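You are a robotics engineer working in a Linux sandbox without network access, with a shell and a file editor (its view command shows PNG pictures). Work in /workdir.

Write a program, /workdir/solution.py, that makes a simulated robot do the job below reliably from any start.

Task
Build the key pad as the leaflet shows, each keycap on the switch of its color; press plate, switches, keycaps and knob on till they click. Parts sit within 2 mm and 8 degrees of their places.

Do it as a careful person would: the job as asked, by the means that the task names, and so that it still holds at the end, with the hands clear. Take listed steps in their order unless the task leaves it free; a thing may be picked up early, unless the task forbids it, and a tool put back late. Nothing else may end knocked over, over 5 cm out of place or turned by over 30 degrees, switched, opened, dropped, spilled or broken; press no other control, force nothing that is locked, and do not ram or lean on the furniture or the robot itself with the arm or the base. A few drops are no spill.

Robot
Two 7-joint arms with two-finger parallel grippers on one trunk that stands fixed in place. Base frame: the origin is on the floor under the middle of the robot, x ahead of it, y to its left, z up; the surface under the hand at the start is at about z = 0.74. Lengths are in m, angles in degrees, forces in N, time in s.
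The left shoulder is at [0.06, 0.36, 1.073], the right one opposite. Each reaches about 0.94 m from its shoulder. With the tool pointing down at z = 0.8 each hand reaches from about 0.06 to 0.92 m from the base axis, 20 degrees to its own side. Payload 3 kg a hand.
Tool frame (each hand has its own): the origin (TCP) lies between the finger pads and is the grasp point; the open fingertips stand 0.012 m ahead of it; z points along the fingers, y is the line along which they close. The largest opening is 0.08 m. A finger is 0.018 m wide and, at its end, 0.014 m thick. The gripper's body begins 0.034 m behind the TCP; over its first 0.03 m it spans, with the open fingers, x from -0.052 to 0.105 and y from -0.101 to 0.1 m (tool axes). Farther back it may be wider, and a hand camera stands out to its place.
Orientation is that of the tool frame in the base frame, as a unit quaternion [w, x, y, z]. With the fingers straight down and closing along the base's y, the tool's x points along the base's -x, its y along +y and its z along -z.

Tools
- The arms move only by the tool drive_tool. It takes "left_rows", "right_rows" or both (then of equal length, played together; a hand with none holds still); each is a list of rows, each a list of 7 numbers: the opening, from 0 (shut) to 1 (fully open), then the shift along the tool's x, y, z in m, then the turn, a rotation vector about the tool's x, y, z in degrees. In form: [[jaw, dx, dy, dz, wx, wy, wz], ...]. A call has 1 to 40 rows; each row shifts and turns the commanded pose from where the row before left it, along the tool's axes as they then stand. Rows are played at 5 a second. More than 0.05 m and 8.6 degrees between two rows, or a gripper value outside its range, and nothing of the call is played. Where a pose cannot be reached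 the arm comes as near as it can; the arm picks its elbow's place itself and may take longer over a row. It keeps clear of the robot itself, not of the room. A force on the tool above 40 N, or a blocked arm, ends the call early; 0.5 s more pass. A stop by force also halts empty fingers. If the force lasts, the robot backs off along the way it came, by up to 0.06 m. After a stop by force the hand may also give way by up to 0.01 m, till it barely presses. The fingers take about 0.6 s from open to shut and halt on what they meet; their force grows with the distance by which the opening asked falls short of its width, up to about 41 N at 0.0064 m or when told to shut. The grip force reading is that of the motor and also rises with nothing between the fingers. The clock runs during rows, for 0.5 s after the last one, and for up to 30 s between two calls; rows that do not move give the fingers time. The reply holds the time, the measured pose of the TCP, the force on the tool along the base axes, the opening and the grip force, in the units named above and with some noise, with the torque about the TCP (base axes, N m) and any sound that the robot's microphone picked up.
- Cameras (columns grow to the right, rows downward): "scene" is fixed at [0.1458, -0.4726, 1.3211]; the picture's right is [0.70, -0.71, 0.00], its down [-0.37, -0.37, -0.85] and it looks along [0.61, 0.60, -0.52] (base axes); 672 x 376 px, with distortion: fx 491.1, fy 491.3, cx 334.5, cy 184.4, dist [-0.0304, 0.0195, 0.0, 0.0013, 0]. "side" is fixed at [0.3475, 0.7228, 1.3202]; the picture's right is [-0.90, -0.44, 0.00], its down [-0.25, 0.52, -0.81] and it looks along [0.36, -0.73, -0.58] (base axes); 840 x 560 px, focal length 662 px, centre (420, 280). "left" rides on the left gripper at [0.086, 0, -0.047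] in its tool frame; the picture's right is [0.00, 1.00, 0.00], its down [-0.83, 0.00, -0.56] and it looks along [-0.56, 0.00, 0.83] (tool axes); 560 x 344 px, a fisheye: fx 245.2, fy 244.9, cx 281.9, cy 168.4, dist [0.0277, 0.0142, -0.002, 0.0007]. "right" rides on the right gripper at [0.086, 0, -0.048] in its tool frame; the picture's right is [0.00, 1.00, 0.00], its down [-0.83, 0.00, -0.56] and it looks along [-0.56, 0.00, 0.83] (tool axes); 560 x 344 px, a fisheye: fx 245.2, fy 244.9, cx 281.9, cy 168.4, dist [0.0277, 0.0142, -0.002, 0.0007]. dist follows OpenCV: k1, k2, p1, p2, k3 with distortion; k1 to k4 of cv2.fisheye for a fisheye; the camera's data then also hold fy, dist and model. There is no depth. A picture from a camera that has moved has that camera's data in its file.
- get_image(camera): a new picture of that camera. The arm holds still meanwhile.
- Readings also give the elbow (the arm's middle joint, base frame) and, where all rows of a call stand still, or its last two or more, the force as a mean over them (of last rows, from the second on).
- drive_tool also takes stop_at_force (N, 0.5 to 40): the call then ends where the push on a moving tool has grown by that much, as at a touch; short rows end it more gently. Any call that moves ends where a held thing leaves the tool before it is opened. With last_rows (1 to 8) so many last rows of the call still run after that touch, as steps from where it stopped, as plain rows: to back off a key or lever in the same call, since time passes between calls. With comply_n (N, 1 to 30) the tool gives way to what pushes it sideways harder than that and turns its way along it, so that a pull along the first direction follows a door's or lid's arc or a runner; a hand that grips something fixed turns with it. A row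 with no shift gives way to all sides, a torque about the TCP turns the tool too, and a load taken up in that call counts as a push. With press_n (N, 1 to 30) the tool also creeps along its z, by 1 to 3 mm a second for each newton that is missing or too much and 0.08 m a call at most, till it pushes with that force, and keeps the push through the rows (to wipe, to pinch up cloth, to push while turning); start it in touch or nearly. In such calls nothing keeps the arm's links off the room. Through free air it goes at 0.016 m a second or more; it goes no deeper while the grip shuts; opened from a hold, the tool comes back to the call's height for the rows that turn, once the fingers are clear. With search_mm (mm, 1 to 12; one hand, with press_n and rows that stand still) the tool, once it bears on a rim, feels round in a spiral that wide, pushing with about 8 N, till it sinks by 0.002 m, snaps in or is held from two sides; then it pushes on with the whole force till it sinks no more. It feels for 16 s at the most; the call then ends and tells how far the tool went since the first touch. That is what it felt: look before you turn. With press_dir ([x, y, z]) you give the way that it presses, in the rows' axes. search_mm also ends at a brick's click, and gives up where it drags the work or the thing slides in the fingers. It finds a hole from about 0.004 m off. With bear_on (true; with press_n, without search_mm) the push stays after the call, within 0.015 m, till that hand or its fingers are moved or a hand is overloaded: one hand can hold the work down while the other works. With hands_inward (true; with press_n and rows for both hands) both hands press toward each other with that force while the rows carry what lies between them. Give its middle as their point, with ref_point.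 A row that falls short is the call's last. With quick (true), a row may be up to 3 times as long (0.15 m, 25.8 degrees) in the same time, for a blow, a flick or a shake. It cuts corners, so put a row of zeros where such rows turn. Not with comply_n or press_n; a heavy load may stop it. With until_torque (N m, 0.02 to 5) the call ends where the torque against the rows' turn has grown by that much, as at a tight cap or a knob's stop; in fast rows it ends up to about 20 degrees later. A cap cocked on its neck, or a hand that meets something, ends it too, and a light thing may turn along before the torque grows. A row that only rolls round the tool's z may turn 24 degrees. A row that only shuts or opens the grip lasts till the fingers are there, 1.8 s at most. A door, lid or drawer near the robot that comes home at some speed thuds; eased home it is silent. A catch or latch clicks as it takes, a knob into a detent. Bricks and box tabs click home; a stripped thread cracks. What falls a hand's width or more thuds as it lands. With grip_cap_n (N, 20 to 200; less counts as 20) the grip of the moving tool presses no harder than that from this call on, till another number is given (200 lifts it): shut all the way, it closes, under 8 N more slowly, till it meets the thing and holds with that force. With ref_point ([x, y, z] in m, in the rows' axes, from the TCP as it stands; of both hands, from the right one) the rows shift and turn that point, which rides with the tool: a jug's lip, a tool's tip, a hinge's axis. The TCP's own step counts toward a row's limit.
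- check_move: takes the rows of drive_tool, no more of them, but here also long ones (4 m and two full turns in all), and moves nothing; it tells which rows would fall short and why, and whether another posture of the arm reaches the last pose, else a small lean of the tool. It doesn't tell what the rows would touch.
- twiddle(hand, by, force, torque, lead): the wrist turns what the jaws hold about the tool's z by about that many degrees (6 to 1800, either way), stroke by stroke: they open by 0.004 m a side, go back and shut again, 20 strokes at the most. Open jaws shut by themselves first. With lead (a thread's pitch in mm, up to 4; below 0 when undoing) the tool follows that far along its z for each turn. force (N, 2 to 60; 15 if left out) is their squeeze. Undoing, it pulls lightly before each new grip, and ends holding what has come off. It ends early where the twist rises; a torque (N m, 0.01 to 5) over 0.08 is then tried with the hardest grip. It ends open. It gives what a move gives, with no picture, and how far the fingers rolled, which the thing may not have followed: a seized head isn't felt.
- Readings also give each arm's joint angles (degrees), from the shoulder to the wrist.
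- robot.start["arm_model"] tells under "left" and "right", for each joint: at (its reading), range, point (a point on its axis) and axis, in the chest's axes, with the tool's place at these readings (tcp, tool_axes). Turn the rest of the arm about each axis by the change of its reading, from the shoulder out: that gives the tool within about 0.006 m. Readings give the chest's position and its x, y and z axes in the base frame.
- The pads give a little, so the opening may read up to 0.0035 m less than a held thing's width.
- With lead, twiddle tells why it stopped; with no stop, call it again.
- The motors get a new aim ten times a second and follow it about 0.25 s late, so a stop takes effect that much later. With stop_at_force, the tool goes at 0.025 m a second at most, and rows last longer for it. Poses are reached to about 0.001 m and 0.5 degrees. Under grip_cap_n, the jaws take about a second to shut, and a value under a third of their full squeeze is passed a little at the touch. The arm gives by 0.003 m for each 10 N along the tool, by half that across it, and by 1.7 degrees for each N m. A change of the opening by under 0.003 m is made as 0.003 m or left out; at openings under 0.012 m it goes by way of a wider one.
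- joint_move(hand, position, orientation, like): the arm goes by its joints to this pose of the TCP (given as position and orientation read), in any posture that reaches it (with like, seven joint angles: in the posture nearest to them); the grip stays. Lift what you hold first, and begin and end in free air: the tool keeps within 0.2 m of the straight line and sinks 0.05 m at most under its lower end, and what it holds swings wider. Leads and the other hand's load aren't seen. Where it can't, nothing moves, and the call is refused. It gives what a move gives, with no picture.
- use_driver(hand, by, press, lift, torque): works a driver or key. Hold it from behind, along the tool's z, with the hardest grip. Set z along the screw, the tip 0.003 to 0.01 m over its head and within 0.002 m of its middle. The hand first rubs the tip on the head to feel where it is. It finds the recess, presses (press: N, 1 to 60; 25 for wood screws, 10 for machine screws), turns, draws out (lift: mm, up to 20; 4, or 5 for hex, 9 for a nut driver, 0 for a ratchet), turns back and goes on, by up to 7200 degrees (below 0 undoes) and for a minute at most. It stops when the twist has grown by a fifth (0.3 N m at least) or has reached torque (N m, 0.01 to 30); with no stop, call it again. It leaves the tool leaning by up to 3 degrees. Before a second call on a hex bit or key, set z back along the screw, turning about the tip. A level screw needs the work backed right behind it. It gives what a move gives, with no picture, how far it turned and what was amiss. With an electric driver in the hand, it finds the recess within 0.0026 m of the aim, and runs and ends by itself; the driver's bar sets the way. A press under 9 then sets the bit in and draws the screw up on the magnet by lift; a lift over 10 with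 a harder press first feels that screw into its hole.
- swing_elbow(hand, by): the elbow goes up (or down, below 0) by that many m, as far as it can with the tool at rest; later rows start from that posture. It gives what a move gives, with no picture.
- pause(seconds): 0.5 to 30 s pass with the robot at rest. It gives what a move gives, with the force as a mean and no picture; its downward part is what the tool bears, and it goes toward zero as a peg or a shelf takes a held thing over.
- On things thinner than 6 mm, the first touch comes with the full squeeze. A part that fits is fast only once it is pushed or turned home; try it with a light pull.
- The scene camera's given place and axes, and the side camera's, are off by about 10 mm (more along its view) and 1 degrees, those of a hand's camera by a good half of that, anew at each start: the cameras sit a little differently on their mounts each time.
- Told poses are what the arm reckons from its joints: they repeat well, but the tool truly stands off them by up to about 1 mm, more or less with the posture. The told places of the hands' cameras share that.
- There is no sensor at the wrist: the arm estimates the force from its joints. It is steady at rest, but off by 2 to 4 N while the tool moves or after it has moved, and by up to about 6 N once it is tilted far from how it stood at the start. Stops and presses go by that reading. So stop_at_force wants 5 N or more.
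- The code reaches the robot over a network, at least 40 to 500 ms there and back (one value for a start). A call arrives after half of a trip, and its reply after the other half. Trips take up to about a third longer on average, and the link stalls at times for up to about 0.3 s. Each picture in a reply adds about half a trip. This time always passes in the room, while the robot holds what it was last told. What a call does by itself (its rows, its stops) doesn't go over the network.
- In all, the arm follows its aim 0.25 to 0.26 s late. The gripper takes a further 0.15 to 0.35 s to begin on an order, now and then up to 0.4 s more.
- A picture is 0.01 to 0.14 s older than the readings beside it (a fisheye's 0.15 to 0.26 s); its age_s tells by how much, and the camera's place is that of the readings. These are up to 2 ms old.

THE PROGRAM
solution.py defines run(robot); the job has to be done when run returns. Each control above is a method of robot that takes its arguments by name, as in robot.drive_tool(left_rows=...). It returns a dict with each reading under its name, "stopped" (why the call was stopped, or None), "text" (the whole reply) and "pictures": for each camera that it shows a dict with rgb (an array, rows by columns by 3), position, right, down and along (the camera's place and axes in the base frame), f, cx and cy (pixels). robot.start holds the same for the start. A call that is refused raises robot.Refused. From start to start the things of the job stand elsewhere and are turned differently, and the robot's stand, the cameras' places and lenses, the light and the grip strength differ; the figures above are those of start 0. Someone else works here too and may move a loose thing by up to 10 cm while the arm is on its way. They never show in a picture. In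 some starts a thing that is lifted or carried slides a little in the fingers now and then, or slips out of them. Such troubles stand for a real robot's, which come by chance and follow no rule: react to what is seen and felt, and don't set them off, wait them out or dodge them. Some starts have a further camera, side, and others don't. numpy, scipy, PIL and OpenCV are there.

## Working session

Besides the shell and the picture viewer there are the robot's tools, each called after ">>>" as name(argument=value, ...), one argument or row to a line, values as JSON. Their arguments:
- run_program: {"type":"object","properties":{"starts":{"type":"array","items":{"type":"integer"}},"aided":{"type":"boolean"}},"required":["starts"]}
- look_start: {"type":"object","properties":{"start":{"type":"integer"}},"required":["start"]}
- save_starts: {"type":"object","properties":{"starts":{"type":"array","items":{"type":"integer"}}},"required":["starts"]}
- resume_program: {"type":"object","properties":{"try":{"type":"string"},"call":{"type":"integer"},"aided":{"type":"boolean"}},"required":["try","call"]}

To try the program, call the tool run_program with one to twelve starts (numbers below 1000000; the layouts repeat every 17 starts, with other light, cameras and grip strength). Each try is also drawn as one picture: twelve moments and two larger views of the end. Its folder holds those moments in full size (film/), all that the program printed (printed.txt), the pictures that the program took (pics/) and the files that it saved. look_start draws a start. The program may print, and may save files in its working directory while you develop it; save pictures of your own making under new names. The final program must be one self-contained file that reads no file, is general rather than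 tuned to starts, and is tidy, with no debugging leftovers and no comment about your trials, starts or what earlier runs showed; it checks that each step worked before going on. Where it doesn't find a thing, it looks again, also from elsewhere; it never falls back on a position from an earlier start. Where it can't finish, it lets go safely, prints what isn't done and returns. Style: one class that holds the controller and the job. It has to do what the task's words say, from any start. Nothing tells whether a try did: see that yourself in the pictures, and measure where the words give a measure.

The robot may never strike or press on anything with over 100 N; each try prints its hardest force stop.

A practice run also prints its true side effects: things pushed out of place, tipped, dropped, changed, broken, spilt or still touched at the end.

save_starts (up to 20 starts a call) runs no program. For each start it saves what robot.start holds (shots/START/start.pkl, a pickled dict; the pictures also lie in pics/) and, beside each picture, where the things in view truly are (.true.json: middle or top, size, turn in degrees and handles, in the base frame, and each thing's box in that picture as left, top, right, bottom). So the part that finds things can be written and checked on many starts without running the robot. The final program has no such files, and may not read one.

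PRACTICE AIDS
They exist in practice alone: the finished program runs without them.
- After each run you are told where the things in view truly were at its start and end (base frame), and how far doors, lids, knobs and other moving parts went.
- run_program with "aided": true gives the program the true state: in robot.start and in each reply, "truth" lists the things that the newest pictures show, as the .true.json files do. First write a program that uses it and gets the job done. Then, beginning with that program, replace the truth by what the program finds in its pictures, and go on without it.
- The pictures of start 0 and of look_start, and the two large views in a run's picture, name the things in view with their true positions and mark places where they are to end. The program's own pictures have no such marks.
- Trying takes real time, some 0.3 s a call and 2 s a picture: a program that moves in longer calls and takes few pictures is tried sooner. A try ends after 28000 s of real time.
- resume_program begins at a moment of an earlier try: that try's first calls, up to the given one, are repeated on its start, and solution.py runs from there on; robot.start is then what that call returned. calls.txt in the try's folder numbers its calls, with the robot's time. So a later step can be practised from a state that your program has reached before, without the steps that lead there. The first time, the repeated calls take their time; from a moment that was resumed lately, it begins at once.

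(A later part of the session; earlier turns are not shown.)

```bash
cd /workdir; ls; cat mk.sh; cat dev/logged.py; cat dev/x58.py; cat dev/x20.py; wc -l src/*; tail -n 30 v/s2.txt
```

```text
__pycache__
dev
mk.sh
pics
runs
shots
solution.py
src
start0
v
#!/bin/bash
# mk.sh [dev files]: builds solution.py from src (+ dev files)
cd /workdir; if [ $# -gt 0 ]; then cat src/[a-y]_*.py dev/logged.py "$@" > solution.py; else cat src/[a-z]_*.py > solution.py; fi; python3 -m py_compile solution.py && wc -l solution.py
grep -oE "^(def|class) \w+" solution.py | sort | uniq -d | sed 's/^/DUPLICATE: /'


import pickle,time,traceback,functools
np.set_printoptions(suppress=True,linewidth=170,precision=2)
def tbody(t):
    n=t['name'];p=np.array(t['centre'],float);R=rot('z',t['yaw'])
    if n=='switch plate': p[2]=t['foot_top_z'][1];return body('plate',p,R)
    if n=='pad circuit board': p[2]-=.0098;return body('board',p,R)
    p[2]=t['foot_top_z'][0]
    if n=='pad base': return body('base',p,R)
    if n=='volume knob': return body('knob',p,R)
    return body(n.split()[1],p,R,n.split()[0])
def show(b,tag=''): print('  ',tag,b.name,b.p*1e3,'yaw %.1f tilt %.1f score %.2f'%(yaw_of(b.R),tilt_of(b.R),b.score),flush=True)
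class Spy:
    def __init__(s,robot,owner): s.r=robot;s.o=owner;s.start=robot.start;s.Refused=robot.Refused;s.n=0
    def __getattr__(s,k):
        def f(**kw):
            r=getattr(s.r,k)(**kw);s.n+=1;s.o.note(r);return r
        return f
class Logged(KeyPadBuilder):
    def __init__(s,robot):
        s.log=[];s.truth={};s.tag='';s.lines=[];s.depth=0;super().__init__(Spy(robot,s));s.note(robot.start)
    def note(s,r):
        for t in r.get('truth',[]) or []: s.truth[tbody(t).name]=t
    def say(s,*a):
        s.lines.append('%4d %4d %5.0f '%(s.robot.n,len(s.log),s.readings['t'])+'  '*s.depth+' '.join(map(str,a)))
    def state(s): return pickle.loads(pickle.dumps(dict(things=s.things,held=s.arm.held,pad=s.pad,colours=s.colours,todo=s.todo,arms={a.name:(a.mount,a.level,a.jaw) for a in s.arms},builder=s.builder.name,arm=s.arm.name,readings={k:v for k,v in s.readings.items() if k!='pictures'})))
    def look(s):
        r=s.call('get_image',camera=s.arm.name);pic=r['pictures'][s.arm.name]
        s.log.append(dict(tag=s.tag,picture=pic,tool=s.tool(),width=s.width(),mount=s.arm.mount.copy(),truth=dict(s.truth),t=s.readings['t'],call=s.robot.n,**s.state()))
        return s.hand_view(pic)
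    def play(s,poses,rest,**kw):
        try: return super().play(poses,rest,**kw)
        finally:
            r=s.readings;h=[l[:40] for l in r['text'].splitlines() if l.startswith('heard')]
            s.say('.',s.arm.name[0],len(poses),s.tool().p*1e3,'F',s.force().round(1),'w%.1f'%(s.width()*1e3),h or '',(r['stopped'] or '')[:60])
    def call(s,control,**kw):
        r=super().call(control,**kw)
        if control not in('drive_tool','get_image'): s.say('*',control,kw.get('hand'),np.array(s.readings[s.arm.name+'_joint angles']).round(),'->',np.array(r[s.arm.name+'_joint angles']).round(),(np.array(r[s.arm.name+'_position'])-s.tool().p)*1e3)
        return r
    def attempt(s,step,*a):
        import io,contextlib
        with contextlib.redirect_stdout(io.StringIO()) as o: r=super().attempt(step,*a)
        o=o.getvalue()
        if step!=s.recover:
            s.same=s.same+1 if o and o==s.last else 0;s.last=o
        if o and not s.same: print(s.robot.n,o.replace('Trouble: the ','').strip())
        if s.same>(8 if 'jammed' in s.last else 3) or s.robot.n>s.cap: raise KeyError('repeats')
        return r
    same=0;last='';cap=1400
    def save(s):
        for k in range(0,max(len(s.log),1),40): pickle.dump(dict(log=s.log[k:k+40],mounts={a.name:a.mount for a in s.arms}),open('log%02d.pkl'%(k//40),'wb'))
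        open('trace.txt','w').write('\n'.join(s.lines)+'\n')
def brief(x):
    if isinstance(x,Record) and hasattr(x,'kind'): return '<%s %s y%.1f t%.1f s%.2f>'%(x.name,x.p*1e3,yaw_of(x.R),tilt_of(x.R),x.score)
    if isinstance(x,Record) and hasattr(x,'span'): return '<grip %s sq%d c%.1f o%.1f %s y%.0f l%.0f>'%(x.arm.name,x.square,x.cost,x.span*1e3,x.pose.p*1e3,yaw_and_lean(x.pose.R)[0],180-tilt_of(x.pose.R))
    if isinstance(x,Record): return getattr(x,'name','<>')
    if isinstance(x,(list,tuple)): return '['+', '.join(map(brief,x))+']'
    if callable(x): return 'f'
    if isinstance(x,float): return '%.4g'%x
    if isinstance(x,np.ndarray): return str(x*1e3)
    return str(x)
def traced(name):
    f=getattr(KeyPadBuilder,name)
    def g(s,*a,**k):
        quiet=name in('plan_grip','plan_drop','track','match','check_hold','scan','is_seated','plan_drag','plan_shove')
        if not quiet: s.say('>',name,brief(a));s.tag=name
        s.depth+=1;t0=time.process_time()
        try: r=f(s,*a,**k)
        except Exception as e: s.depth-=1;s.say('!',name,repr(e));raise
        s.depth-=1;extra=''
        if name in('track','locate','calibrate'): extra=brief(s.things[a[0]])
        if name=='calibrate': extra+=' mount %s %s'%(s.arm.mount[:3]*1e3,np.degrees(s.arm.mount[3:]))
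        if name=='scan': extra=''.join('\n'+' '*24+brief(s.things[n])+(' true %s t%d'%((tbody(s.truth[n]).p-s.things[n].p)*1e3,s.truth[n]['tilt']) if n in s.truth else '') for n in r)
        if name in('pick','check_hold') and s.arm.held:
            h=s.arm.held;extra=brief(h)
            if name=='check_hold' and h.name in s.truth: extra+=' true %s t%d'%((tbody(s.truth[h.name]).p-s.tool().p)@s.tool().R*1e3,s.truth[h.name]['tilt'])
        if quiet or extra or r is not None: s.say('<',name,a[0] if quiet and a and isinstance(a[0],str) else '',brief(r) if name not in('scan','locate','calibrate','inspect') else '',extra,'(%.1fs)'%(time.process_time()-t0))
        return r
    return g
for _n in 'survey match track locate calibrate read_leaflet scan inspect hunt plan_grip plan_drop pick take set_down push press feel_in check_hold line_up insert is_seated drag shove plan_shove plan_drag move_base make_room finish recover review check_board force_back verify centre_board correct_height'.split():
    if hasattr(KeyPadBuilder,_n): setattr(Logged,_n,traced(_n))
def boff(s):
    T=s.truth;return (np.array(T['board']['centre'])-T['base']['centre'])@rot('z',T['board']['yaw'])*1e3
def script(s):
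    s.cap=150;s.pops=0;s.clicks=sum(p.kind not in('base','board') for p in with_load(s.things[s.pad]));print(boff(s))
    if s.todo:
        while 'plate' in s.todo and s.spent[s.todo[0]]<PATIENCE:
            s.spent[s.todo[0]]+=1;s.attempt(s.advance,s.todo[0])
        s.locate(s.pad,heading(s.things[s.pad].p-s.arm.shoulder))
    else: print('verify',s.verify())
    print(boff(s),s.clicks,s.pops)
def run(robot):
    s=Logged(robot)
    try: s.build();s.leave()
    except KeyError as e: print('ABORT',e) if 'repeats' in str(e) else traceback.print_exc(limit=-3)
    except Exception: traceback.print_exc(limit=-3)
    finally: s.save();print('calls',s.robot.n,'pictures',len(s.log),'t',s.readings['t'],'todo',s.todo[:1])
   481 src/a_geom.py
   100 src/b_search.py
   173 src/c_parts.py
   156 src/d_space.py
   151 src/e_move.py
   250 src/f_look.py
   597 src/g_grasp.py
   108 src/h_job.py
     8 src/z_run.py
  2024 total
True 1006 base 10 s0.91 | board 5 s0.87 | plate 8 s1.00 | leaflet [842.  63.] s0.93 left tray [689. 312.] s0.93 right tray [ 686. -102.] s0.71
True 1007 base 9 s0.97 | board 5 s0.94 | plate 7 s0.99 | leaflet [ 506. -159.] s0.95 left tray [656.  -9.] s0.91 right tray [ 653. -405.] s0.95
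True 1008 base 4 s0.92 | board 7 s0.75 | plate 11 s1.00 | leaflet [506. -93.] s0.93 left tray [659. 141.] s0.91 right tray [ 659. -258.] s0.89
True 0 base 13 s0.95 | board 6 s0.62 | plate 6 s1.00 | leaflet [827. 150.] s0.96 left tray [683. 312.] s0.96 right tray [ 683. -102.] s0.94
True 1 base 6 s0.96 | board 11 s0.67 | plate 9 s1.00 | leaflet [ 578. -108.] s0.95 left tray [707.  96.] s0.92 right tray [ 698. -318.] s0.89
True 2 base 15 s0.87 | board 10 s0.77 | plate 7 s1.00 | leaflet [863.  57.] s0.83 left tray [692. 330.] s0.91 right tray [698. -90.] s0.86
True 3 base 11 s0.95 | board 5 s0.55 | plate 4 s1.00 | leaflet [854.  33.] s0.89 left tray [698. 315.] s0.95 right tray [686. -93.] s0.80
True 4 base 5 s0.96 | board 4 s0.99 | plate 4 s0.99 | leaflet [ 455. -162.] s0.74 left tray [662.  -3.] s0.92 right tray [ 662. -408.] s0.93
True 5 base 12 s0.93 | board 9 s0.72 | plate 11 s0.99 | leaflet [ 503. -102.] s0.96 left tray [656. 153.] s0.88 right tray [ 650. -261.] s0.86
True 6 base 7 s0.86 | board 5 s0.93 | plate 2 s1.00 | leaflet [584. -81.] s0.91 left tray [707.  87.] s0.91 right tray [ 710. -324.] s0.98
True 7 base 11 s0.97 | board 4 s0.64 | plate 4 s1.00 | leaflet [ 527. -192.] s0.97 left tray [707.  45.] s0.94 right tray [ 707. -363.] s0.88
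True 1009 base 9 s0.92 | board 4 s0.89 | plate 7 s1.00 | leaflet [554. -60.] s0.98 left tray [701.  93.] s0.96 right tray [ 707. -318.] s0.98
True 1010 base 4 s0.89 | board 11 s0.51 | plate 13 s0.99 | leaflet [ 545. -186.] s0.94 left tray [716.  42.] s0.85 right tray [ 719. -372.] s0.81
True 1011 base 7 s0.97 | board 11 s0.87 | plate 16 s1.00 | leaflet [ 482. -159.] s0.97 left tray [665.  45.] s0.98 right tray [ 641. -357.] s0.97
True 1012 base 16 s0.94 | board 13 s0.60 | plate 14 s0.96 | leaflet [ 566. -141.] s0.87 left tray [707.   0.] s0.89 right tray [ 713. -402.] s0.77
True 1013 base 11 s0.96 | board 7 s0.90 | plate 6 s1.00 | leaflet [587. -60.] s0.89 left tray [698.  87.] s0.94 right tray [ 701. -312.] s0.91
True 1014 base 16 s0.96 | board 8 s0.72 | plate 15 s0.98 | leaflet [ 569. -105.] s0.91 left tray [701.  93.] s0.94 right tray [ 701. -288.] s0.63
True 1015 base 9 s0.89 | board 7 s0.89 | plate 6 s1.00 | leaflet [ 566. -102.] s0.96 left tray [710.  90.] s0.94 right tray [ 704. -309.] s0.94
True 1016 base 15 s0.98 | board 10 s0.56 | plate 14 s1.00 | leaflet [ 509. -234.] s0.96 left tray [695. -15.] s0.95 right tray [ 698. -414.] s0.87
True 1017 base 6 s0.95 | board 2 s0.64 | plate 3 s0.99 | leaflet [ 479. -171.] s0.94 left tray [662.  96.] s0.86 right tray [ 659. -312.] s0.96
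True 1018 base 6 s0.77 | board 3 s0.49 | plate 8 s0.99 | leaflet [833.  66.] s0.85 left tray [683. 312.] s0.93 right tray [677. -96.] s0.84
True 8 base 5 s0.97 | board 7 s0.95 | plate 11 s1.00 | leaflet [ 488. -156.] s0.97 left tray [665.  45.] s0.96 right tray [ 647. -363.] s0.97
True 9 base 16 s0.93 | board 9 s0.82 | plate 12 s1.00 | leaflet [ 593. -141.] s0.96 left tray [698.  -6.] s0.94 right tray [ 701. -414.] s0.90
True 10 base 0 s0.96 | board 7 s0.82 | plate 7 s1.00 | leaflet [590. -63.] s0.95 left tray [710.  87.] s0.92 right tray [ 713. -312.] s0.88
True 11 base 6 s0.95 | board 14 s0.77 | plate 10 s1.00 | leaflet [590. -90.] s0.93 left tray [707.  90.] s0.96 right tray [ 698. -303.] s0.96
True 12 base 8 s0.93 | board 2 s0.82 | plate 1 s1.00 | leaflet [554. -90.] s0.94 left tray [716.  93.] s0.91 right tray [ 707. -306.] s0.91
True 13 base 7 s0.95 | board 2 s0.82 | plate 3 s0.99 | leaflet [ 524. -216.] s0.94 left tray [710.  -3.] s0.85 right tray [ 710. -417.] s0.84
True 14 base 6 s0.93 | board 3 s0.78 | plate 4 s1.00 | leaflet [ 533. -153.] s0.94 left tray [656.  84.] s0.85 right tray [ 656. -315.] s0.97
True 15 base 9 s0.92 | board 15 s0.61 | plate 9 s0.99 | leaflet [854.  72.] s0.75 left tray [692. 324.] s0.91 right tray [ 686. -105.] s0.86
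True 16 base 25 s0.89 | board 5 s0.92 | plate 6 s1.00 | leaflet [ 482. -168.] s0.95 left tray [656.  57.] s0.85 right tray [ 659. -372.] s0.87
```

```bash
cd /workdir; cat src/h_job.py
```

```text
    # ------------------------------------------------------------------------ the job

    def prepare(self):
        """The builder gets to know its camera, the large parts with their tray, and the table's height."""
        views, name = self.calibrate("plate"), self.arm.name + " tray"
        trays = [body("tray", self.things[name].p, self.things[name].R @ rot("z", swing)) for swing in (0, 90)]
        for tray in trays:
            fit([tray], views, (15, 15, 3, 0.3, 0.3, 4), self.others(name), (24, 16, 12, 8, 5, 3, 2))
        self.things[name] = max(trays, key=lambda tray: tray.score)
        self.things[name].load = [body("ribs", 0 * UP)]
        self.locate("base", heading(self.things["base"].p - self.arm.shoulder))
        self.arm.level = self.things["table"].p[2] = self.things["base"].p[2]

    def orient(self):
        """The base is the same both ways round: the way that suits the arm better is taken."""
        base, costs = self.things["base"], []
        for _ in range(2):
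            base.R = base.R @ rot("z", 180)
            grips = [self.plan_grip(name, self.arms) for name in ("board", "plate")]
            cost = sum(grip.cost if grip else 100 for grip in grips) + 60 * (not self.can_work_on(base))
            costs.append((cost, base.R))
        base.R = min(costs, key=lambda cost: cost[0])[1]

    def redo_board(self):
        """If the plate won't go on, the board may have jammed or been pushed out of its seat: it is put on anew."""
        if not any(self.attempt(self.check_board) for _ in range(8)):
            self.spent["plate"] = PATIENCE
            return
        base = self.things["base"]
        self.things["board"], base.load = with_load(base)[1], []
        self.todo.insert(0, "board")
        self.doubted = True

    def advance(self, name):
        """Makes the next step toward fitting a part: finding, taking, moving or righting it, putting it in."""
        held = self.arm.held
        if held and held.name == name and held.chances:
            self.insert()
        elif held:
            self.set_down()
            if held.name == "plate" and held.refused:
                self.redo_board()
        elif self.pad == "base" and not self.can_work_on(self.things["base"], STRETCH + 0.006):
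            self.move_base()
        elif name in self.things:
            self.take(name)
        else:
            self.hunt(name)

    def review(self, part):
        """Presses a fitted part once more."""
        self.use(self.builder)
        self.locate(self.pad, heading(self.things[self.pad].p - self.arm.shoulder))
        self.press(part)

    def recover(self):
        """Draws the hand up if it is near something."""
        if not self.is_free(self.tool(), self.obstacles(), passing=True):
            self.shift(25 * MM * UP, step=6 * MM)

    def attempt(self, step, *details):
        """Makes a step; tells whether it went well."""
        try:
            step(*details)
            return True
        except (RuntimeError, ValueError, self.robot.Refused) as trouble:
            print(f"Trouble: {trouble}.")
            if step != self.recover:
                self.attempt(self.recover)
            return False

    def build(self):
        """Follows the leaflet's steps for as long as they succeed."""
        self.attempt(self.survey)
        for step in (self.prepare, self.read_leaflet):
            if not any(self.attempt(step) for _ in range(3)):
                return
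        self.orient()
        # Of the second row's keycaps the middle one comes last: that leaves room for the fingers at the outer ones.
        self.todo = (["board", "plate"] + [f"{colour} switch" for colour in self.colours]
                     + [f"{self.colours[key]} keycap" for key in (0, 1, 2, 3, 5, 4)] + ["knob"])
        while self.todo and self.spent[self.todo[0]] < PATIENCE:
            self.spent[self.todo[0]] += 1
            self.attempt(self.advance, self.todo[0])
        if not self.todo:
            self.todo = self.verify()

    def verify(self):
        """Frees the board if it has jammed and presses home what has come loose; gives what is still amiss."""
        tops = [part for part in with_load(self.things[self.pad])[::-1] if part.kind in ("plate", "keycap", "knob")]
        for parts in (tops, tops, []):
            amiss = ["freeing the board"] * (not any(self.attempt(self.check_board) for _ in range(8)))
            if self.spare_clicks() >= 0:
                return amiss
            for part in parts:
                if self.spare_clicks() < 0:
                    self.attempt(self.review, part)
        return amiss + ["pressing home a part that has come loose"]

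    def leave(self):
        """Sets down what is still held, clears the hand away and says how the job stands."""
        for step in (self.set_down, self.set_down, self.let_go):
            if self.arm.held:
                self.attempt(step)
        if not self.attempt(self.park):
            self.attempt(self.park)
        print(f"Not done: {', '.join(self.todo)}." if self.todo else "The key pad is built.")
```

>>> resume_program(
  try="077_start20",
  call=322,
  aided=true,
)

```text
start 20: the program ran to its end; ended at 1274 s after 153 calls; force stops 1, the hardest at 43 N; side effects: none; picture: runs/086_start20/film.png
truly, at the start (base frame, m): pad base middle [0.72, 0.118, 0.754], turned -87.0 degrees; pad circuit board middle [0.746, 0.308, 0.768], turned -92.0 degrees; switch plate middle [0.651, 0.312, 0.757], turned -92.0 degrees; red switch middle [0.607, -0.064, 0.752], turned 87.0 degrees; yellow switch middle [0.615, -0.125, 0.752], turned -90.0 degrees; blue switch middle [0.658, -0.161, 0.752], turned -8.0 degrees; green switch middle [0.646, -0.045, 0.752], turned -38.0 degrees; orange switch middle [0.684, 0.009, 0.748], turned 90.0 degrees; purple switch middle [0.615, -0.081, 0.752], turned -90.0 degrees; red keycap middle [0.608, -0.156, 0.749], turned -7.0 degrees; yellow keycap middle [0.685, -0.082, 0.749], turned 14.0 degrees; blue keycap middle [0.739, -0.026, 0.749], turned 11.0 degrees; green keycap middle [0.722, -0.096, 0.749], turned 85.0 degrees; orange keycap middle [0.677, -0.126, 0.749], turned -29.0 degrees; purple keycap middle [0.68, -0.045, 0.749], turned -165.0 degrees; volume knob middle [0.733, -0.162, 0.752], turned 115.0 degrees
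truly, at the end (base frame, m): pad base middle [0.721, 0.135, 0.754], turned -88.0 degrees; pad circuit board middle [0.722, 0.135, 0.77], turned -88.0 degrees; switch plate middle [0.721, 0.135, 0.763], turned -88.0 degrees; red switch middle [0.607, -0.064, 0.752], turned 87.0 degrees; yellow switch middle [0.615, -0.125, 0.752], turned -90.0 degrees; blue switch middle [0.658, -0.161, 0.752], turned -8.0 degrees; green switch middle [0.646, -0.045, 0.752], turned -38.0 degrees; orange switch middle [0.684, 0.009, 0.748], turned 90.0 degrees; purple switch middle [0.615, -0.081, 0.752], turned -90.0 degrees; red keycap middle [0.608, -0.156, 0.749], turned -7.0 degrees; yellow keycap middle [0.685, -0.082, 0.749], turned 14.0 degrees; blue keycap middle [0.739, -0.026, 0.749], turned 11.0 degrees; green keycap middle [0.722, -0.096, 0.749], turned 85.0 degrees; orange keycap middle [0.677, -0.126, 0.749], turned -29.0 degrees; purple keycap middle [0.68, -0.045, 0.749], turned -165.0 degrees; volume knob middle [0.723, 0.089, 0.778], turned 165.0 degrees
[ 1.   -0.03 15.  ]
31 board has jammed off its place.
Traceback (most recent call last):
  File "solution.py", line 1973, in attempt
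    step(*details)
    ~~~~^^^^^^^^^^
  File "solution.py", line 2085, in g
    try: r=f(s,*a,**k)
           ~^^^^^^^^^^
  File "solution.py", line 1755, in check_board
    raise RuntimeError("the board has jammed off its place")
RuntimeError: the board has jammed off its place

During handling of the above exception, another exception occurred:

Traceback (most recent call last):
  File "solution.py", line 2059, in attempt
    with contextlib.redirect_stdout(io.StringIO()) as o: r=super().attempt(step,*a)
                                                           ~~~~~~~~~~~~~~~^^^^^^^^^
  File "solution.py", line 1978, in attempt
    self.attempt(self.recover)
    ~~~~~~~~~~~~^^^^^^^^^^^^^^
  File "solution.py", line 2064, in attempt
    if s.same>(8 if 'jammed' in s.last else 3) or s.robot.n>s.cap: raise KeyError('repeats')
                                                                   ^^^^^^^^^^^^^^^^^^^^^^^^^
KeyError: 'repeats'
calls 153 todo []
```

```bash
cd /workdir; cat src/g_grasp.py
```

```text
    # ------------------------------------------------------------------------ planning

    def seat_of(self, part):
        """The pose in which a part has to end."""
        pad = self.things[self.pad]
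        height = FITS[part.kind].seat - (FITS["plate"].seat if self.pad == "plate" else 0)
        place = KEYS[self.colours.index(part.colour)] if part.colour else SHAFT * (part.kind == "knob")
        return placed(body(part.kind, place + height * UP, colour=part.colour), pad)

    def ways_in(self, part):
        """The ways to put a part in, best first: the axis of the pad that the fingers close along, and a roll about x.

        A finger doesn't fit between two keycaps, unless the hand is rolled to keep that finger high.
        """
        pad = self.things[self.pad]
        place = relative(self.seat_of(part), pad).p
        caps = [np.abs(other.p - place) for other in pad.load if other.kind == part.kind == "keycap"]
        beside, across = (any(apart[axis] < 35 * MM and apart[1 - axis] < MM for apart in caps) for axis in (0, 1))
        return [(0, 0)] * (not beside) + [(1, -ROLL * np.sign(place[1]))] if across else [(1, 0)]

    def seat_pose(self, held):
        """The builder's pose at which what it holds is in its seat, or None if it has none."""
        seat, obstacles, hand = self.seat_of(held), self.obstacles(held.name), relative(body("tool", 0 * UP), held)
        swings = {"board": [0], "plate": [0], "knob": range(0, 360, 10)}.get(held.kind, range(0, 360, 90))
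        for axis, roll in self.ways_in(held):
            poses = [placed(hand, body("seat", seat.p, seat.R @ rot("x", roll) @ rot("z", swing))) for swing in swings]
            poses = [pose for pose in poses if abs(pose.R[:, 1] @ seat.R[:, axis]) > 0.95
                     and self.in_reach(self.builder, pose, obstacles, STRETCH + 0.008)]
            if poses:
                return min(poses, key=lambda pose: abs(posture(self.builder, pose).twist - self.builder.twist.mean()))
        return None

    def can_work_on(self, pad, stretch=STRETCH):
        """Whether the builder can get at all the seats of the pad, in the ways that their keycaps call for."""
        obstacles = self.obstacles(self.pad)
        plain, rolled = ([rot("x", roll) @ pointing(swing) for swing in (0, 180)] for roll in (0, ROLL))
        outer = rolled + [pointing(90), pointing(270)]
        seats = zip(np.vstack([KEYS, SHAFT]) + 34 * MM * UP, [plain] * 3 + [outer, rolled, outer, plain])
        return all(any(self.in_reach(self.builder, placed(body("tool", seat, R), pad), obstacles, stretch)
                       for R in ways) for seat, ways in seats)

    def plan_grip(self, name, arms):
        """The best way for one of the arms to take a part, or None. If it is square, the builder can fit the part."""
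        part, obstacles, around = self.things[name], self.obstacles(name), self.obstacles(name, "table")
        best, floor = None, self.things["table"].p[2] + 0.6 * MM * (part.kind in HEART)
        options = [(grip.cost + (20 * (not grip.square) if arm is self.builder else 27), grip, arm)
                   for grip, arm in product(grips_of(part), arms)]
        for least, grip, arm in sorted(options, key=lambda option: option[0]):
            if best and least >= best.cost:
                break
            pose, square = body("tool", grip.p, grip.R), grip.square and arm is self.builder
            if is_too_far(arm, pose, STRETCH + 0.006):
                continue
            for play, toll in ((4 * MM, 0), (2.5 * MM, 1), (1.5 * MM, 3)):
                fingers = finger_boxes(pose, grip.width - 2 * MM, grip.span + 2 * play)
                room = clearance(fingers, around, 2.5 * MM)
                cost = least + toll + (2.5 - room / MM) * 2
                if room < 0.6 * MM or lowest(fingers) < floor or (best and cost >= best.cost):
                    continue
                stand = posture(arm, pose)
                cost += abs(stand.twist - arm.twist.mean()) / 100 + 30 * max(stand.stretch - 0.66, 0)
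                cost += 10 * (stand.stretch > STRETCH) + 12 * sum(
                    norm(bad.p - pose.p) < 4 * MM and abs(bad.R[:, 1] @ pose.R[:, 1]) > 0.97 for bad in self.bad_grips)
                if (not self.in_reach(arm, pose, obstacles, STRETCH + 0.006)
                        or square and not self.seat_pose(relative(part, pose))):
                    break
                if not best or cost < best.cost:
                    best = copy(grip)
                    best.arm, best.pose, best.square, best.cost = arm, pose, square, cost
                    best.span += 2 * play
        return best

    def is_handy(self, part, around):
        """Whether the fingers would get round a small part, or at the long edges of a large one, with room to spare."""
        R = rot("z", yaw_of(part.R))
        if part.kind not in HEART:
            return clearance([(part.p + (side * (29 * part.R[:, 1] + 12 * R[:, 1]) + 15 * UP) * MM, R,
                               np.array([16, 12, 15]) * MM) for side in (-1, 1)], around) > 0
        point = np.r_[heart(part)[:2], lowest(boxes_of(part)) + 4.5 * MM + TIP]
        poses = (body("tool", point, R @ pointing(swing) @ rot("y", lean))
                 for lean in (0, 15, -15) for swing in range(0, 360, 90))
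        return any(clearance(finger_boxes(pose, 0, FITS[part.kind].width + 18 * MM), around, 3 * MM) > 1.5 * MM
                   and any(self.in_reach(arm, pose, around) for arm in self.arms) for pose in poses)

    def ground(self, place):
        """The point of the table, or of a tray's floor, at a place."""
        point = np.array([*place, self.things["table"].p[2]])
        inside = any((np.abs((point - tray.p) @ tray.R) < np.array(TRAY_SHAPE) / 2 * MM).all()
                     for tray in self.things.values() if tray.kind == "tray")
        return point + 4 * MM * inside * UP

    def free_places(self):
        """The places where there is room for what is held; roomy ones, and those on the way to the pad, come first."""
        held, here, around, places = self.arm.held, self.tool().p, self.obstacles("table"), []
        for place in map(self.ground, product(np.arange(0.48, 0.82, 0.012), np.arange(-0.55, 0.55, 0.012))):
            in_the_way = held.name != self.todo[0] and norm((place - here)[:2]) < 0.03
            if in_the_way or norm((place - self.arm.shoulder)[:2]) > 0.8:
                continue
            for room in (28, 18, 9):
                half = FITS[held.kind].width / MM / 2 + room
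                if clearance([box(body("place", place), *slab(half, half, 2, 30))], around, MM) > 0:
                    detour = norm(place - here) + norm(place - self.things[self.pad].p) / 2
                    places.append((detour - 6 * room * MM, place))
                    break
        return [place for _, place in sorted(places, key=lambda entry: entry[0])]

    def plan_drop(self):
        """The pose at which to set down what is held: as upright as can be, where it is easy to take again."""
        held, obstacles, around = self.arm.held, self.obstacles(), self.obstacles("table")
        yaw, width, leans = yaw_and_lean(self.tool().R)[0], FITS[held.kind].width, rightings(held)
        lying = tilt_of(TOOL_DOWN @ rot("y", leans[0]) @ held.R) > 45

        def can_retake(place, pose, arms, slants, stretch):
            part = placed(held, pose)
            facing = yaw_and_lean(pose.R)[0] if held.kind in HEART else yaw_of(part.R)
            grips = (body("tool", place + 16 * MM * UP, pointing(facing + swing) @ rot("y", slant)) for slant in slants
                     for swing in range(0, 360, 90 if held.kind in HEART and not lying else 180))
            return any(self.in_reach(arm, grip, obstacles, stretch)
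                       and clearance(finger_boxes(grip, width, width + 16 * MM), around) > 0
                       for grip in grips if not lying or grip.R[:2, 2] @ part.R[:2, 2] < 0.1 for arm in arms)

        # Who is to take it next, at which leans, and how far the arms may stretch: from the best case to the worst.
        best = LEANS if lying else [0]
        cases = [([self.builder], best, STRETCH - 0.01), ([self.builder], best, STRETCH + 0.003),
                 (self.arms, best, STRETCH) if lying else ([self.builder], (-22, 22), STRETCH),
                 (self.arms, [0], STRETCH)]
        for lean, (arms, slants, stretch), place in product(leans[:13:4], cases, self.free_places()):
            if min(norm((place - arm.shoulder)[:2]) for arm in arms) > 0.8 + 0.08 * any(slants):
                continue
            for swing in (0, 30, -30, 60, -60, 90, -90, 135, -135, 180):
                pose = body("tool", 0 * UP, pointing(yaw + swing) @ rot("y", lean))
                pose.p = place - placed(held, pose).p
                pose.p[2] += place[2] + 0.5 * MM - lowest(self.front_boxes(pose, 12 * MM))
                if (self.in_reach(self.arm, pose, obstacles, stretch) and can_retake(place, pose, arms, slants, stretch)
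                        and clearance(self.front_boxes(raised(pose, 6 * MM), 12 * MM), around) > 4 * MM):
                    return pose
        raise RuntimeError("there is no free place to set it down")

    def slides(self, thing, suits):
        """The ways in which a thing can be slid to a place that suits; short ones tend to come first."""
        around, small, ways = self.obstacles(thing.name, "table"), thing.kind in HEART, []
        lift = (1 if small else 3) * MM
        least = min(clearance(boxes_of(raised(thing, lift)), around), 0) - 0.7 * lift
        for angle in range(0, 360, 10 if small else 15):
            way = (rot("z", yaw_of(thing.R)) if small else thing.R) @ rot("z", angle)[:, 0]
            way[2] = max(way[2], 0)
            for distance in np.arange(1, 40) * 4 * MM:
                moved = body(thing.kind, thing.p + way * distance, thing.R)
                if clearance(boxes_of(raised(moved, lift)), around) < least or way[2] * distance > 12 * MM:
                    break
                # A small part turns square to the fingers that push it.
                moved.R = rot("z", wrap(angle, 90) * small) @ moved.R
                if distance > 15 * MM and suits(moved):
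                    ways.append(way * distance)
                    break
        return sorted(ways, key=lambda way: norm(way) * self.chance.uniform(1, 2))

    def plan_shove(self, part):
        """An arm, a pose of its shut fingers beside a small part, and a way to push it to a handy place; or None."""
        around, obstacles, own = self.obstacles(part.name, "table"), self.obstacles(part.name), boxes_of(part)
        ways = self.slides(part, lambda moved: self.is_handy(moved, around))
        arms = sorted(self.arms, key=lambda arm: arm is not self.arm)
        leans = [0 * UP] + [np.radians(lean) * axis for lean in (11, 20) for axis in ring(0 * UP, 1, 0, 8)[1]]

        def gap(pose, way, boxes):
            return clearance(finger_boxes(body("tool", pose.p + way, pose.R), 0, 0), boxes, 3 * MM)

        for lean, arm, way, swing in product(leans, arms, ways, (0, 180, 90, 270)):
            R, ahead = pointing(heading(way) + swing, lean), unit(way)
            if not self.in_reach(arm, body("tool", heart(part) - 15 * MM * ahead - TIP * R[:, 2], R), obstacles):
                continue
            for aside, height in product((0, 4, -4, 8, -8), (2, 6.2)):
                pose = body("tool", heart(part) + (np.cross(UP, ahead) * aside - 14 * ahead) * MM - TIP * R[:, 2], R)
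                pose.p[2] += lowest(own) + height * MM - lowest(finger_boxes(pose, 0, 0))
                while gap(pose, 0, stack(own)) < 2 * MM:
                    pose.p -= 2 * MM * ahead
                if gap(pose, 10 * MM * ahead, stack(own)) < -2.5 * MM and all(
                        gap(pose, step, around) > 0.5 * MM
                        and self.in_reach(arm, body("tool", pose.p + step, R), obstacles)
                        for step in np.outer(np.linspace(0, 1.15, 6), way)):
                    return arm, pose, way
        return None

    def plan_drag(self, name, suits, arm):
        """Where to put an arm's fingers on a thing and which way to go to slide it to a place that suits, or None."""
        thing, around, obstacles = self.things[name], self.obstacles(name, "table"), self.obstacles(name)
        small = thing.kind in HEART
        # If there is no other way, a small part is rolled over what is low enough.
        ways = self.slides(thing, suits) or small and self.slides(raised(thing, 11 * MM), suits)
        middle, R, half = boxes_of(thing)[0]
        top = middle + (np.abs(R[2]) @ half - 2 * MM if small else half[2]) * UP
        if not ways:
            return None
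        spots = [(top, (x, y, 0)) for x in (0, 4, -4, 7, -7) for y in (7, -7, 11, -11)]
        if name == "base":
            spots = [(thing.p + post + 23.5 * MM * UP, (0, 0, 0)) for post in POSTS @ R.T]
        outward, jaw = heading(top - arm.shoulder), PINCH * (name == "base")

        def is_clear(pose, way):
            pose = body("tool", pose.p + way - 3 * MM * small * UP, pose.R)
            return (clearance(finger_boxes(pose, 0, jaw), around, MM) > 0.5 * MM
                    and self.in_reach(arm, pose, obstacles, STRETCH + 0.006))

        leans = [(0, 0), *product((10, 18, 26), (0, 15, -15, 45, -45, 90, -90, 135, -135, 180))]
        for (lean, aside), swing in product(leans, (0, 180, 90, 270, 45, 135, 225, 315)):
            R = pointing(outward + swing, -np.radians(lean) * rot("z", outward + aside)[:, 1])
            poses = [body("tool", spot + R @ offset * MM - TIP * R[:, 2], R) for spot, offset in spots]
            overhangs = [spots[0][0][2] - lowest(finger_boxes(pose, 0, 0)) for pose in poses]
            poses = [raised(pose, lift) for pose, lift in zip(poses, overhangs) if lift < 3.5 * MM or not small]
            poses = [pose for pose in poses if is_clear(pose, 0)]
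            for way in ways:
                for pose in sorted(poses, key=lambda pose: -pose.p @ way * (name == "base")):
                    if all(is_clear(pose, way * share) for share in (1, 0.8, 0.6, 0.4, 0.2)):
                        return pose, way * [1, 1, 0]
        return None

    # ------------------------------------------------------------------------ handling

    def lower(self, goal):
        """Feels its way down to a pose; gives how far above it the hand has stayed."""
        for _ in range(2):
            before = self.tool().p[2]
            if not self.go(goal, 2 * MM, stop_at_force=7) or before - self.tool().p[2] < 1 * MM:
                break
        return self.tool().p[2] - goal.p[2]

    def pick(self, name, grip, views):
        """Takes a part and lifts it."""
        part = self.things[name]
        hand = relative(grip.pose, part)
        self.arm.jaw = grip.span / OPENING
        self.travel(raised(grip.pose, 32 * MM))
        last = self.look()
        check = copy(part)
< truncated lines 237-321 >
...e base, or by taking a neighbour away."""
        part, around = self.things[name], self.obstacles(name, "table")

        def distance(thing):
            return min(norm((thing.p - arm.shoulder)[:2]) for arm in self.arms)

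        if self.shove(name):
            return
        aims = [lambda moved: self.is_handy(moved, around)]
        aims += [lambda moved: distance(moved) < distance(part) - 0.012] * (part.kind in HEART)
        near = [other for other in self.things.values() if other.kind in HEART and other.name != name
                and norm(other.p - part.p) < 45 * MM and self.plan_grip(other.name, self.arms)]
        arms = sorted(self.arms, key=lambda arm: arm is not self.arm)
        if near and name == self.todo[0]:
            self.take(min(near, key=lambda other: norm(other.p - part.p)).name)
        elif not any(self.drag(name, aim, arm) for aim, arm in product(aims, arms)):
            if self.pad != "base":
                raise RuntimeError(f"there is no way to take hold of the {name}")
            self.move_base(part)

    def take(self, name):
        """Looks at a part and picks it up; if there is no room for the fingers, it makes room."""
        part, planned = self.things[name], self.plan_grip(name, self.arms)
        self.engage(planned.arm if planned else min(self.arms, key=lambda arm: norm(arm.shoulder - part.p)))
        yaw = yaw_and_lean(planned.pose.R)[0] if planned else heading(part.p - self.arm.shoulder)
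        self.arm.jaw = 0.45 if part.kind in HEART else 1.0
        views = self.inspect(name, yaw) if part.kind in HEART else self.locate(name, yaw)
        if not views:
            return self.hunt(name)
        if (name == self.todo[0] and part.kind != "switch" and self.arm is self.builder and not self.doubted
                and self.is_seated(name, views)):
            return self.finish(name)
        grip, best = self.plan_grip(name, [self.arm]), self.plan_grip(name, self.arms)
        self.tries += 1
        if self.tries > 4 or not planned and not best:
            self.tries = 0
            self.make_room(name)
        elif best and best.awkward and self.tries < 3 and self.shove(name):
            return
        elif grip and (grip.square or grip.cost < best.cost + 8):
            self.pick(name, grip, views)

    def release(self, play=5 * MM):
        """Opens the fingers a little and draws them up; the part stays."""
        part, self.arm.held = placed(self.arm.held, self.tool()), None
        self.set_jaw(self.width() + play, 4)
        self.shift(28 * MM * UP, step=7 * MM)
        return part

    def set_down(self):
        pose = self.plan_drop()
        self.travel(raised(pose, 22 * MM))
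        self.lower(pose)
        part = self.release(11 * MM)
        self.things[part.name] = part

    def let_go(self):
        """Lowers what is held onto whatever lies under it and leaves it there."""
        self.lower(raised(self.tool(), TABLE - lowest(self.front_boxes(self.tool(), 0))))
        self.release(11 * MM)

    def spare_clicks(self):
        """How many more parts have clicked home than count as fitted; below 0 if one of these has come loose."""
        fitted = sum(part.kind not in ("base", "board") for part in with_load(self.things[self.pad]))
        return self.clicks - self.pops - fitted

    def push(self, seated, stride=2, most=np.inf):
        """Presses toward a pose by strides (mm), up to a click or a force, then eases off; tells whether it clicked.

        If a part has come loose before, the first click may be its own, so the push goes on.
        """
        self.play([], 2)
        start, idle, clicks, total = self.tool().p, self.force(), self.clicks, np.zeros(3)
        while total[2] > -0.045:
            height, load = self.tool().p[2] - seated.p[2], self.force() - idle
            if (self.clicks > clicks and (self.spare_clicks() >= bool(self.todo) or norm(self.force()) > 32)
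                    or height < -4 * MM or norm(load) > min(most, 18 if height > 6 * MM else most)):
                break
            step = np.r_[np.round(load[:2] / 4), -stride if norm(self.force()) < 33 else -1] * MM
            total += step
            if self.shift(step):
                return self.clicks > clicks
        self.shift(self.tool().p - start - total, step=4 * MM)
        return self.clicks > clicks

    def pose_at(self, seat, place):
        """The upright pose that closes across the pad and has the fingertips at a place (mm) in a seat's frame."""
        point, obstacles = seat.p + seat.R @ place * MM + TIP * UP, self.obstacles()
        return min((body("tool", point, pointing(yaw_of(seat.R) + swing)) for swing in (0, 180)), key=lambda pose: (
            not self.in_reach(self.arm, pose, obstacles), norm(turn_of(pose.R.T @ self.tool().R))))

    def centre_board(self):
        """Pushes the ends of the board and the plate flush, so that the board lies in the middle of its play."""
        plate, around = self.things["plate"], self.obstacles("plate", "base")
        seat = self.seat_of(plate)
        for end in (1, -1):
            pose, way = self.pose_at(seat, (80 * end, 0, -7)), -end * seat.R[:, 0]
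            if (clearance(finger_boxes(pose, 0, 0), around) < 1.5 * MM
                    or not self.in_reach(self.arm, pose, around, STRETCH + 0.008)):
                continue
            self.arm.jaw = 0
            self.travel(raised(pose, 24 * MM), rest=6)
            self.settle(raised(pose, 12 * MM))
            if self.lower(pose) < 2 * MM:
                self.shift(9 * MM * way, step=MM, stop_at_force=10)
                for thing in (seat, plate, self.things["base"]):
                    thing.p = thing.p + max((self.tool().p - pose.p) @ way - 5 * MM, 0) * way
                self.shift(-4 * MM * way)
            self.shift(24 * MM * UP, step=7 * MM)

    def check_board(self):
        """Measures how the board lies, by the knob if that is on. If it has jammed off its place, it is forced back."""
        self.use(self.builder)
        yaw, others = heading(self.things[self.pad].p - self.arm.shoulder), self.others(self.pad)
        views, pad = [self.sight(self.pad, (10, aside, 85), yaw) for aside in (35, -35)], self.things[self.pad]
        seat, along = [part for part in pad.load if part.kind in ("board", "knob")][-1], pad.R[:, 0]
        mark = fit_along(placed(seat, pad), along, (0, -2.5, 2.5), views, (2, 2, 1, 0, 0, 1), others)
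        pad = self.things[self.pad] = fit_along(pad, along, (0, -2.5, 2.5), views, (3, 3, 3, 1, 1, 2), [mark, *others])
        off = relative(mark, pad).p - seat.p
        # A board that has been freed lies on the other side of its play.
        self.jam = np.sign(off[0]) * ((abs(off[0]) > 1.25 * MM or off[0] * self.jam > 0.6 * MM) and off[2] < 1.7 * MM)
        if self.jam:
            pose = self.pose_at(self.seat_of(body("knob", 0 * UP)), (off[0] / MM, 0, 4))
            self.force_back(pose, -self.jam * along, FITS["knob"].width if mark.kind == "knob" else 6 * MM)
            raise RuntimeError("the board has jammed off its place")

    def force_back(self, pose, way, width):
        """Grips the shaft or its knob and drags it slowly along, leaning on it so hard that the base holds back."""
        self.arm.jaw = (width + 12 * MM) / OPENING
        self.travel(raised(pose, 25 * MM), rest=6)
        self.settle(raised(pose, 15 * MM))
        if self.lower(pose) < 2 * MM:
            self.set_jaw(width - SQUEEZE)
            self.set_jaw(0, 3)
            start, total = self.tool().p, np.zeros(3)
            for _ in range(20):
                load = self.force()
                if (self.tool().p - start) @ way > 8 * MM or norm(load) > 37:
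                    break
                step = np.clip(np.round((load - 28 * UP + 0.8 * load[2] * way) / 3), -2, 2) * MM
                total += step
                if self.shift(step):
                    total = self.tool().p - start
                    break
                if self.force()[2] > 25:
                    self.readings = self.call("pause", seconds=25)
            self.shift(self.tool().p - start - total, step=3 * MM)
            self.set_jaw(width + 12 * MM)
        self.shift(30 * MM * UP, step=7 * MM)

    def correct_height(self, error):
        """A touch has shown that everything lies higher than the hand's camera makes out."""
        self.arm.mount[:3] -= error * self.arm.view.tool.R[:, 2] @ self.arm.view.told_R
        self.arm.level += error
        for thing in self.things.values():
            thing.p = thing.p + error * UP

    def press(self, part):
        """Presses a part home with the shut fingertips on its top; tells whether it has clicked."""
        # Once the keys are on, the plate is bare only at its end.
        along = -60 if part.kind == "plate" and not self.todo else 0
        pose = self.pose_at(self.seat_of(part), (along, 0, BULK[part.kind][0][1][2]))
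        self.arm.jaw = 0
        self.travel(raised(pose, 20 * MM), rest=6)
        self.settle(raised(pose, (4 + 10 * (part.kind == "knob")) * MM))
        if part.kind != "plate":
            self.lower(raised(pose, 1 * MM))
        clicked = self.push(pose, 1 if part.kind == "plate" else 2)
        if clicked and part.kind == "plate":
            self.correct_height(np.clip(self.tool().p[2] - pose.p[2], -2 * MM, 2 * MM))
        self.shift(28 * MM * UP, step=7 * MM)
        return clicked

    def feel_in(self, pose, rolled):
        """Lowers the held part into its seat, rubbing it lightly round on a rim; tells whether it has sunk in.

        A rolled keycap sinks too little to tell by, so it is always rubbed round.
        """
        sizes, small, clicks = FITS[self.arm.held.kind], self.arm.held.kind in HEART, self.clicks
        depth = pose.p[2] + sizes.caught - 3 * MM
        self.settle(raised(pose, sizes.clear + 2 * MM * rolled))
        for radius in (1, 2, 0) if rolled else (1, 1, 2, 2, 1, 0):
            stopped = self.shift((depth - self.tool().p[2]) * UP, step=(1 + small) * MM, stop_at_force=5 + 2 * small)
            tool = self.tool()
            ease = 0 if stopped else round(tool.p[2] - depth, 3)
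            sunk = self.clicks > clicks or tool.p[2] - pose.p[2] < sizes.caught and not rolled
            if sunk or not radius:
                break
            circle = np.round(ring(0 * UP, radius * 1.1, 0, 8 * radius)[0][:, :2], 3)
            circle = [(0, 0), *circle, (radius * MM, 0), (0, 0)]
            self.play([body("tool", tool.p + [x, y, ease - MM], tool.R) for x, y in circle], 1)
        if ease:
            self.shift(ease * UP)
        return sunk or rolled

    def check_hold(self, view):
        """Measures how the board or the plate lies in the fingers, as it may have slid."""
        held, view = self.arm.held, Record(**{**vars(view), "blocks": blinds(view.tool, self.width())})
        part = fit_along(placed(held, view.tool), view.tool.R[:, 0], (0, -3, 3, -6, 6, -9, 9, -12, 12),
                         [view], (1.5, 1.5, 1.5, 4, 4, 2), (), (8, 5, 3, 2, 1.5))
        if part.score < 0.7:
            raise RuntimeError(f"it is not plain to see how the {held.name} is held")
        seen = relative(part, view.tool)
        held.p, held.R = seen.p, seen.R

    def aim(self):
        pose = self.seat_pose(self.arm.held)
        if not pose:
            raise RuntimeError(f"the seat of the {self.arm.held.name} is out of reach")
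        return pose

    def line_up(self):
        """Brings the held part over its seat and looks at both; gives the hand's pose with the part seated."""
        for again in range(3):
            pose, views = self.aim(), []
            if self.pad == "base" or again:
                side = np.sign((pose.p - self.tool().p) @ pose.R[:, 1]) * (-1) ** again
                views = [self.sight(self.pad, (10, 100 * side, 65), yaw_and_lean(pose.R)[0])]
            self.travel(raised(self.aim(), 35 * MM))
            views.append(self.look())
            if self.arm.held.kind not in HEART:
                self.check_hold(views[-1])
            if self.track(self.pad, views):
                return self.aim()
        raise RuntimeError("the pad is not where it was")

    def is_seated(self, name, views):
        """Whether the views show that a part lies in its seat, pressed home or not."""
        part, small = self.things[name], self.things[name].kind in HEART
        if norm(part.p - self.seat_of(part).p) > 15 * MM or small and not self.track(self.pad, views):
            return False
        off = relative(part, self.seat_of(part))
        if not small:
            return off.p[2] < FITS[name].caught and tilt_of(part.R) < 1.1 and abs(yaw_of(off.R)) < 8
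        return (norm(off.p[:2]) < 2 * MM and off.p[2] < FITS[part.kind].caught + 0.8 * MM and tilt_of(off.R) < 12
                and (name == "knob" or abs(wrap(yaw_of(off.R), 90)) < 8))

    def note_fitted(self, name):
        """From now on a part belongs to the pad."""
        seat, pad = self.seat_of(self.things.pop(name)), self.things[self.pad]
        if name == "plate":
            seat.load = [relative(part, seat) for part in with_load(self.things.pop("base"))]
            self.things[name], self.pad = seat, name
        else:
            pad.load = pad.load + [relative(seat, pad)]
        self.todo.remove(name)

    def finish(self, name):
        """Presses home a part that lies in its seat. The board only lies on the posts."""
        part, pad = self.things[name], self.things[self.pad]
        if part.kind not in HEART:
            pad.p, pad.R = np.r_[part.p[:2], pad.p[2]], rot("z", yaw_of(part.R))
        if name == "plate":
            self.centre_board()
        if name != "board" and not self.press(part) and self.spare_clicks() < 1:
            raise RuntimeError(f"the {name} doesn't click in")
        self.note_fitted(name)

    def insert(self):
        """Puts the held part into its seat. If it doesn't click in from the fingers, it is left lying there."""
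        held, sizes, clicks = self.arm.held, FITS[self.arm.held.kind], self.clicks
        held.chances -= 1
        pose = self.line_up()
        rolled = held.kind == "keycap" and tilt_of(placed(held, pose).R) > ROLL / 2
        sunk = self.feel_in(pose, rolled)
        if rolled:
            # This centres the keycap on its stem. Any deeper, the finger would be wedged against the next keycap.
            self.push(pose, most=11)
        elif held.kind in HEART and (self.clicks == clicks or self.spare_clicks() < 1):
            sunk = self.push(pose) or held.kind != "switch" and self.tool().p[2] - pose.p[2] < sizes.caught
        if not sunk:
            held.refused = True
            raise RuntimeError(f"the {held.name} doesn't go in")
        self.things[held.name] = self.release({"keycap": 2, "switch": 3.4}.get(held.kind, 6) * MM)
        if self.clicks > clicks:
            self.note_fitted(held.name)
        elif rolled:
            self.things[held.name].R = self.seat_of(held).R
```

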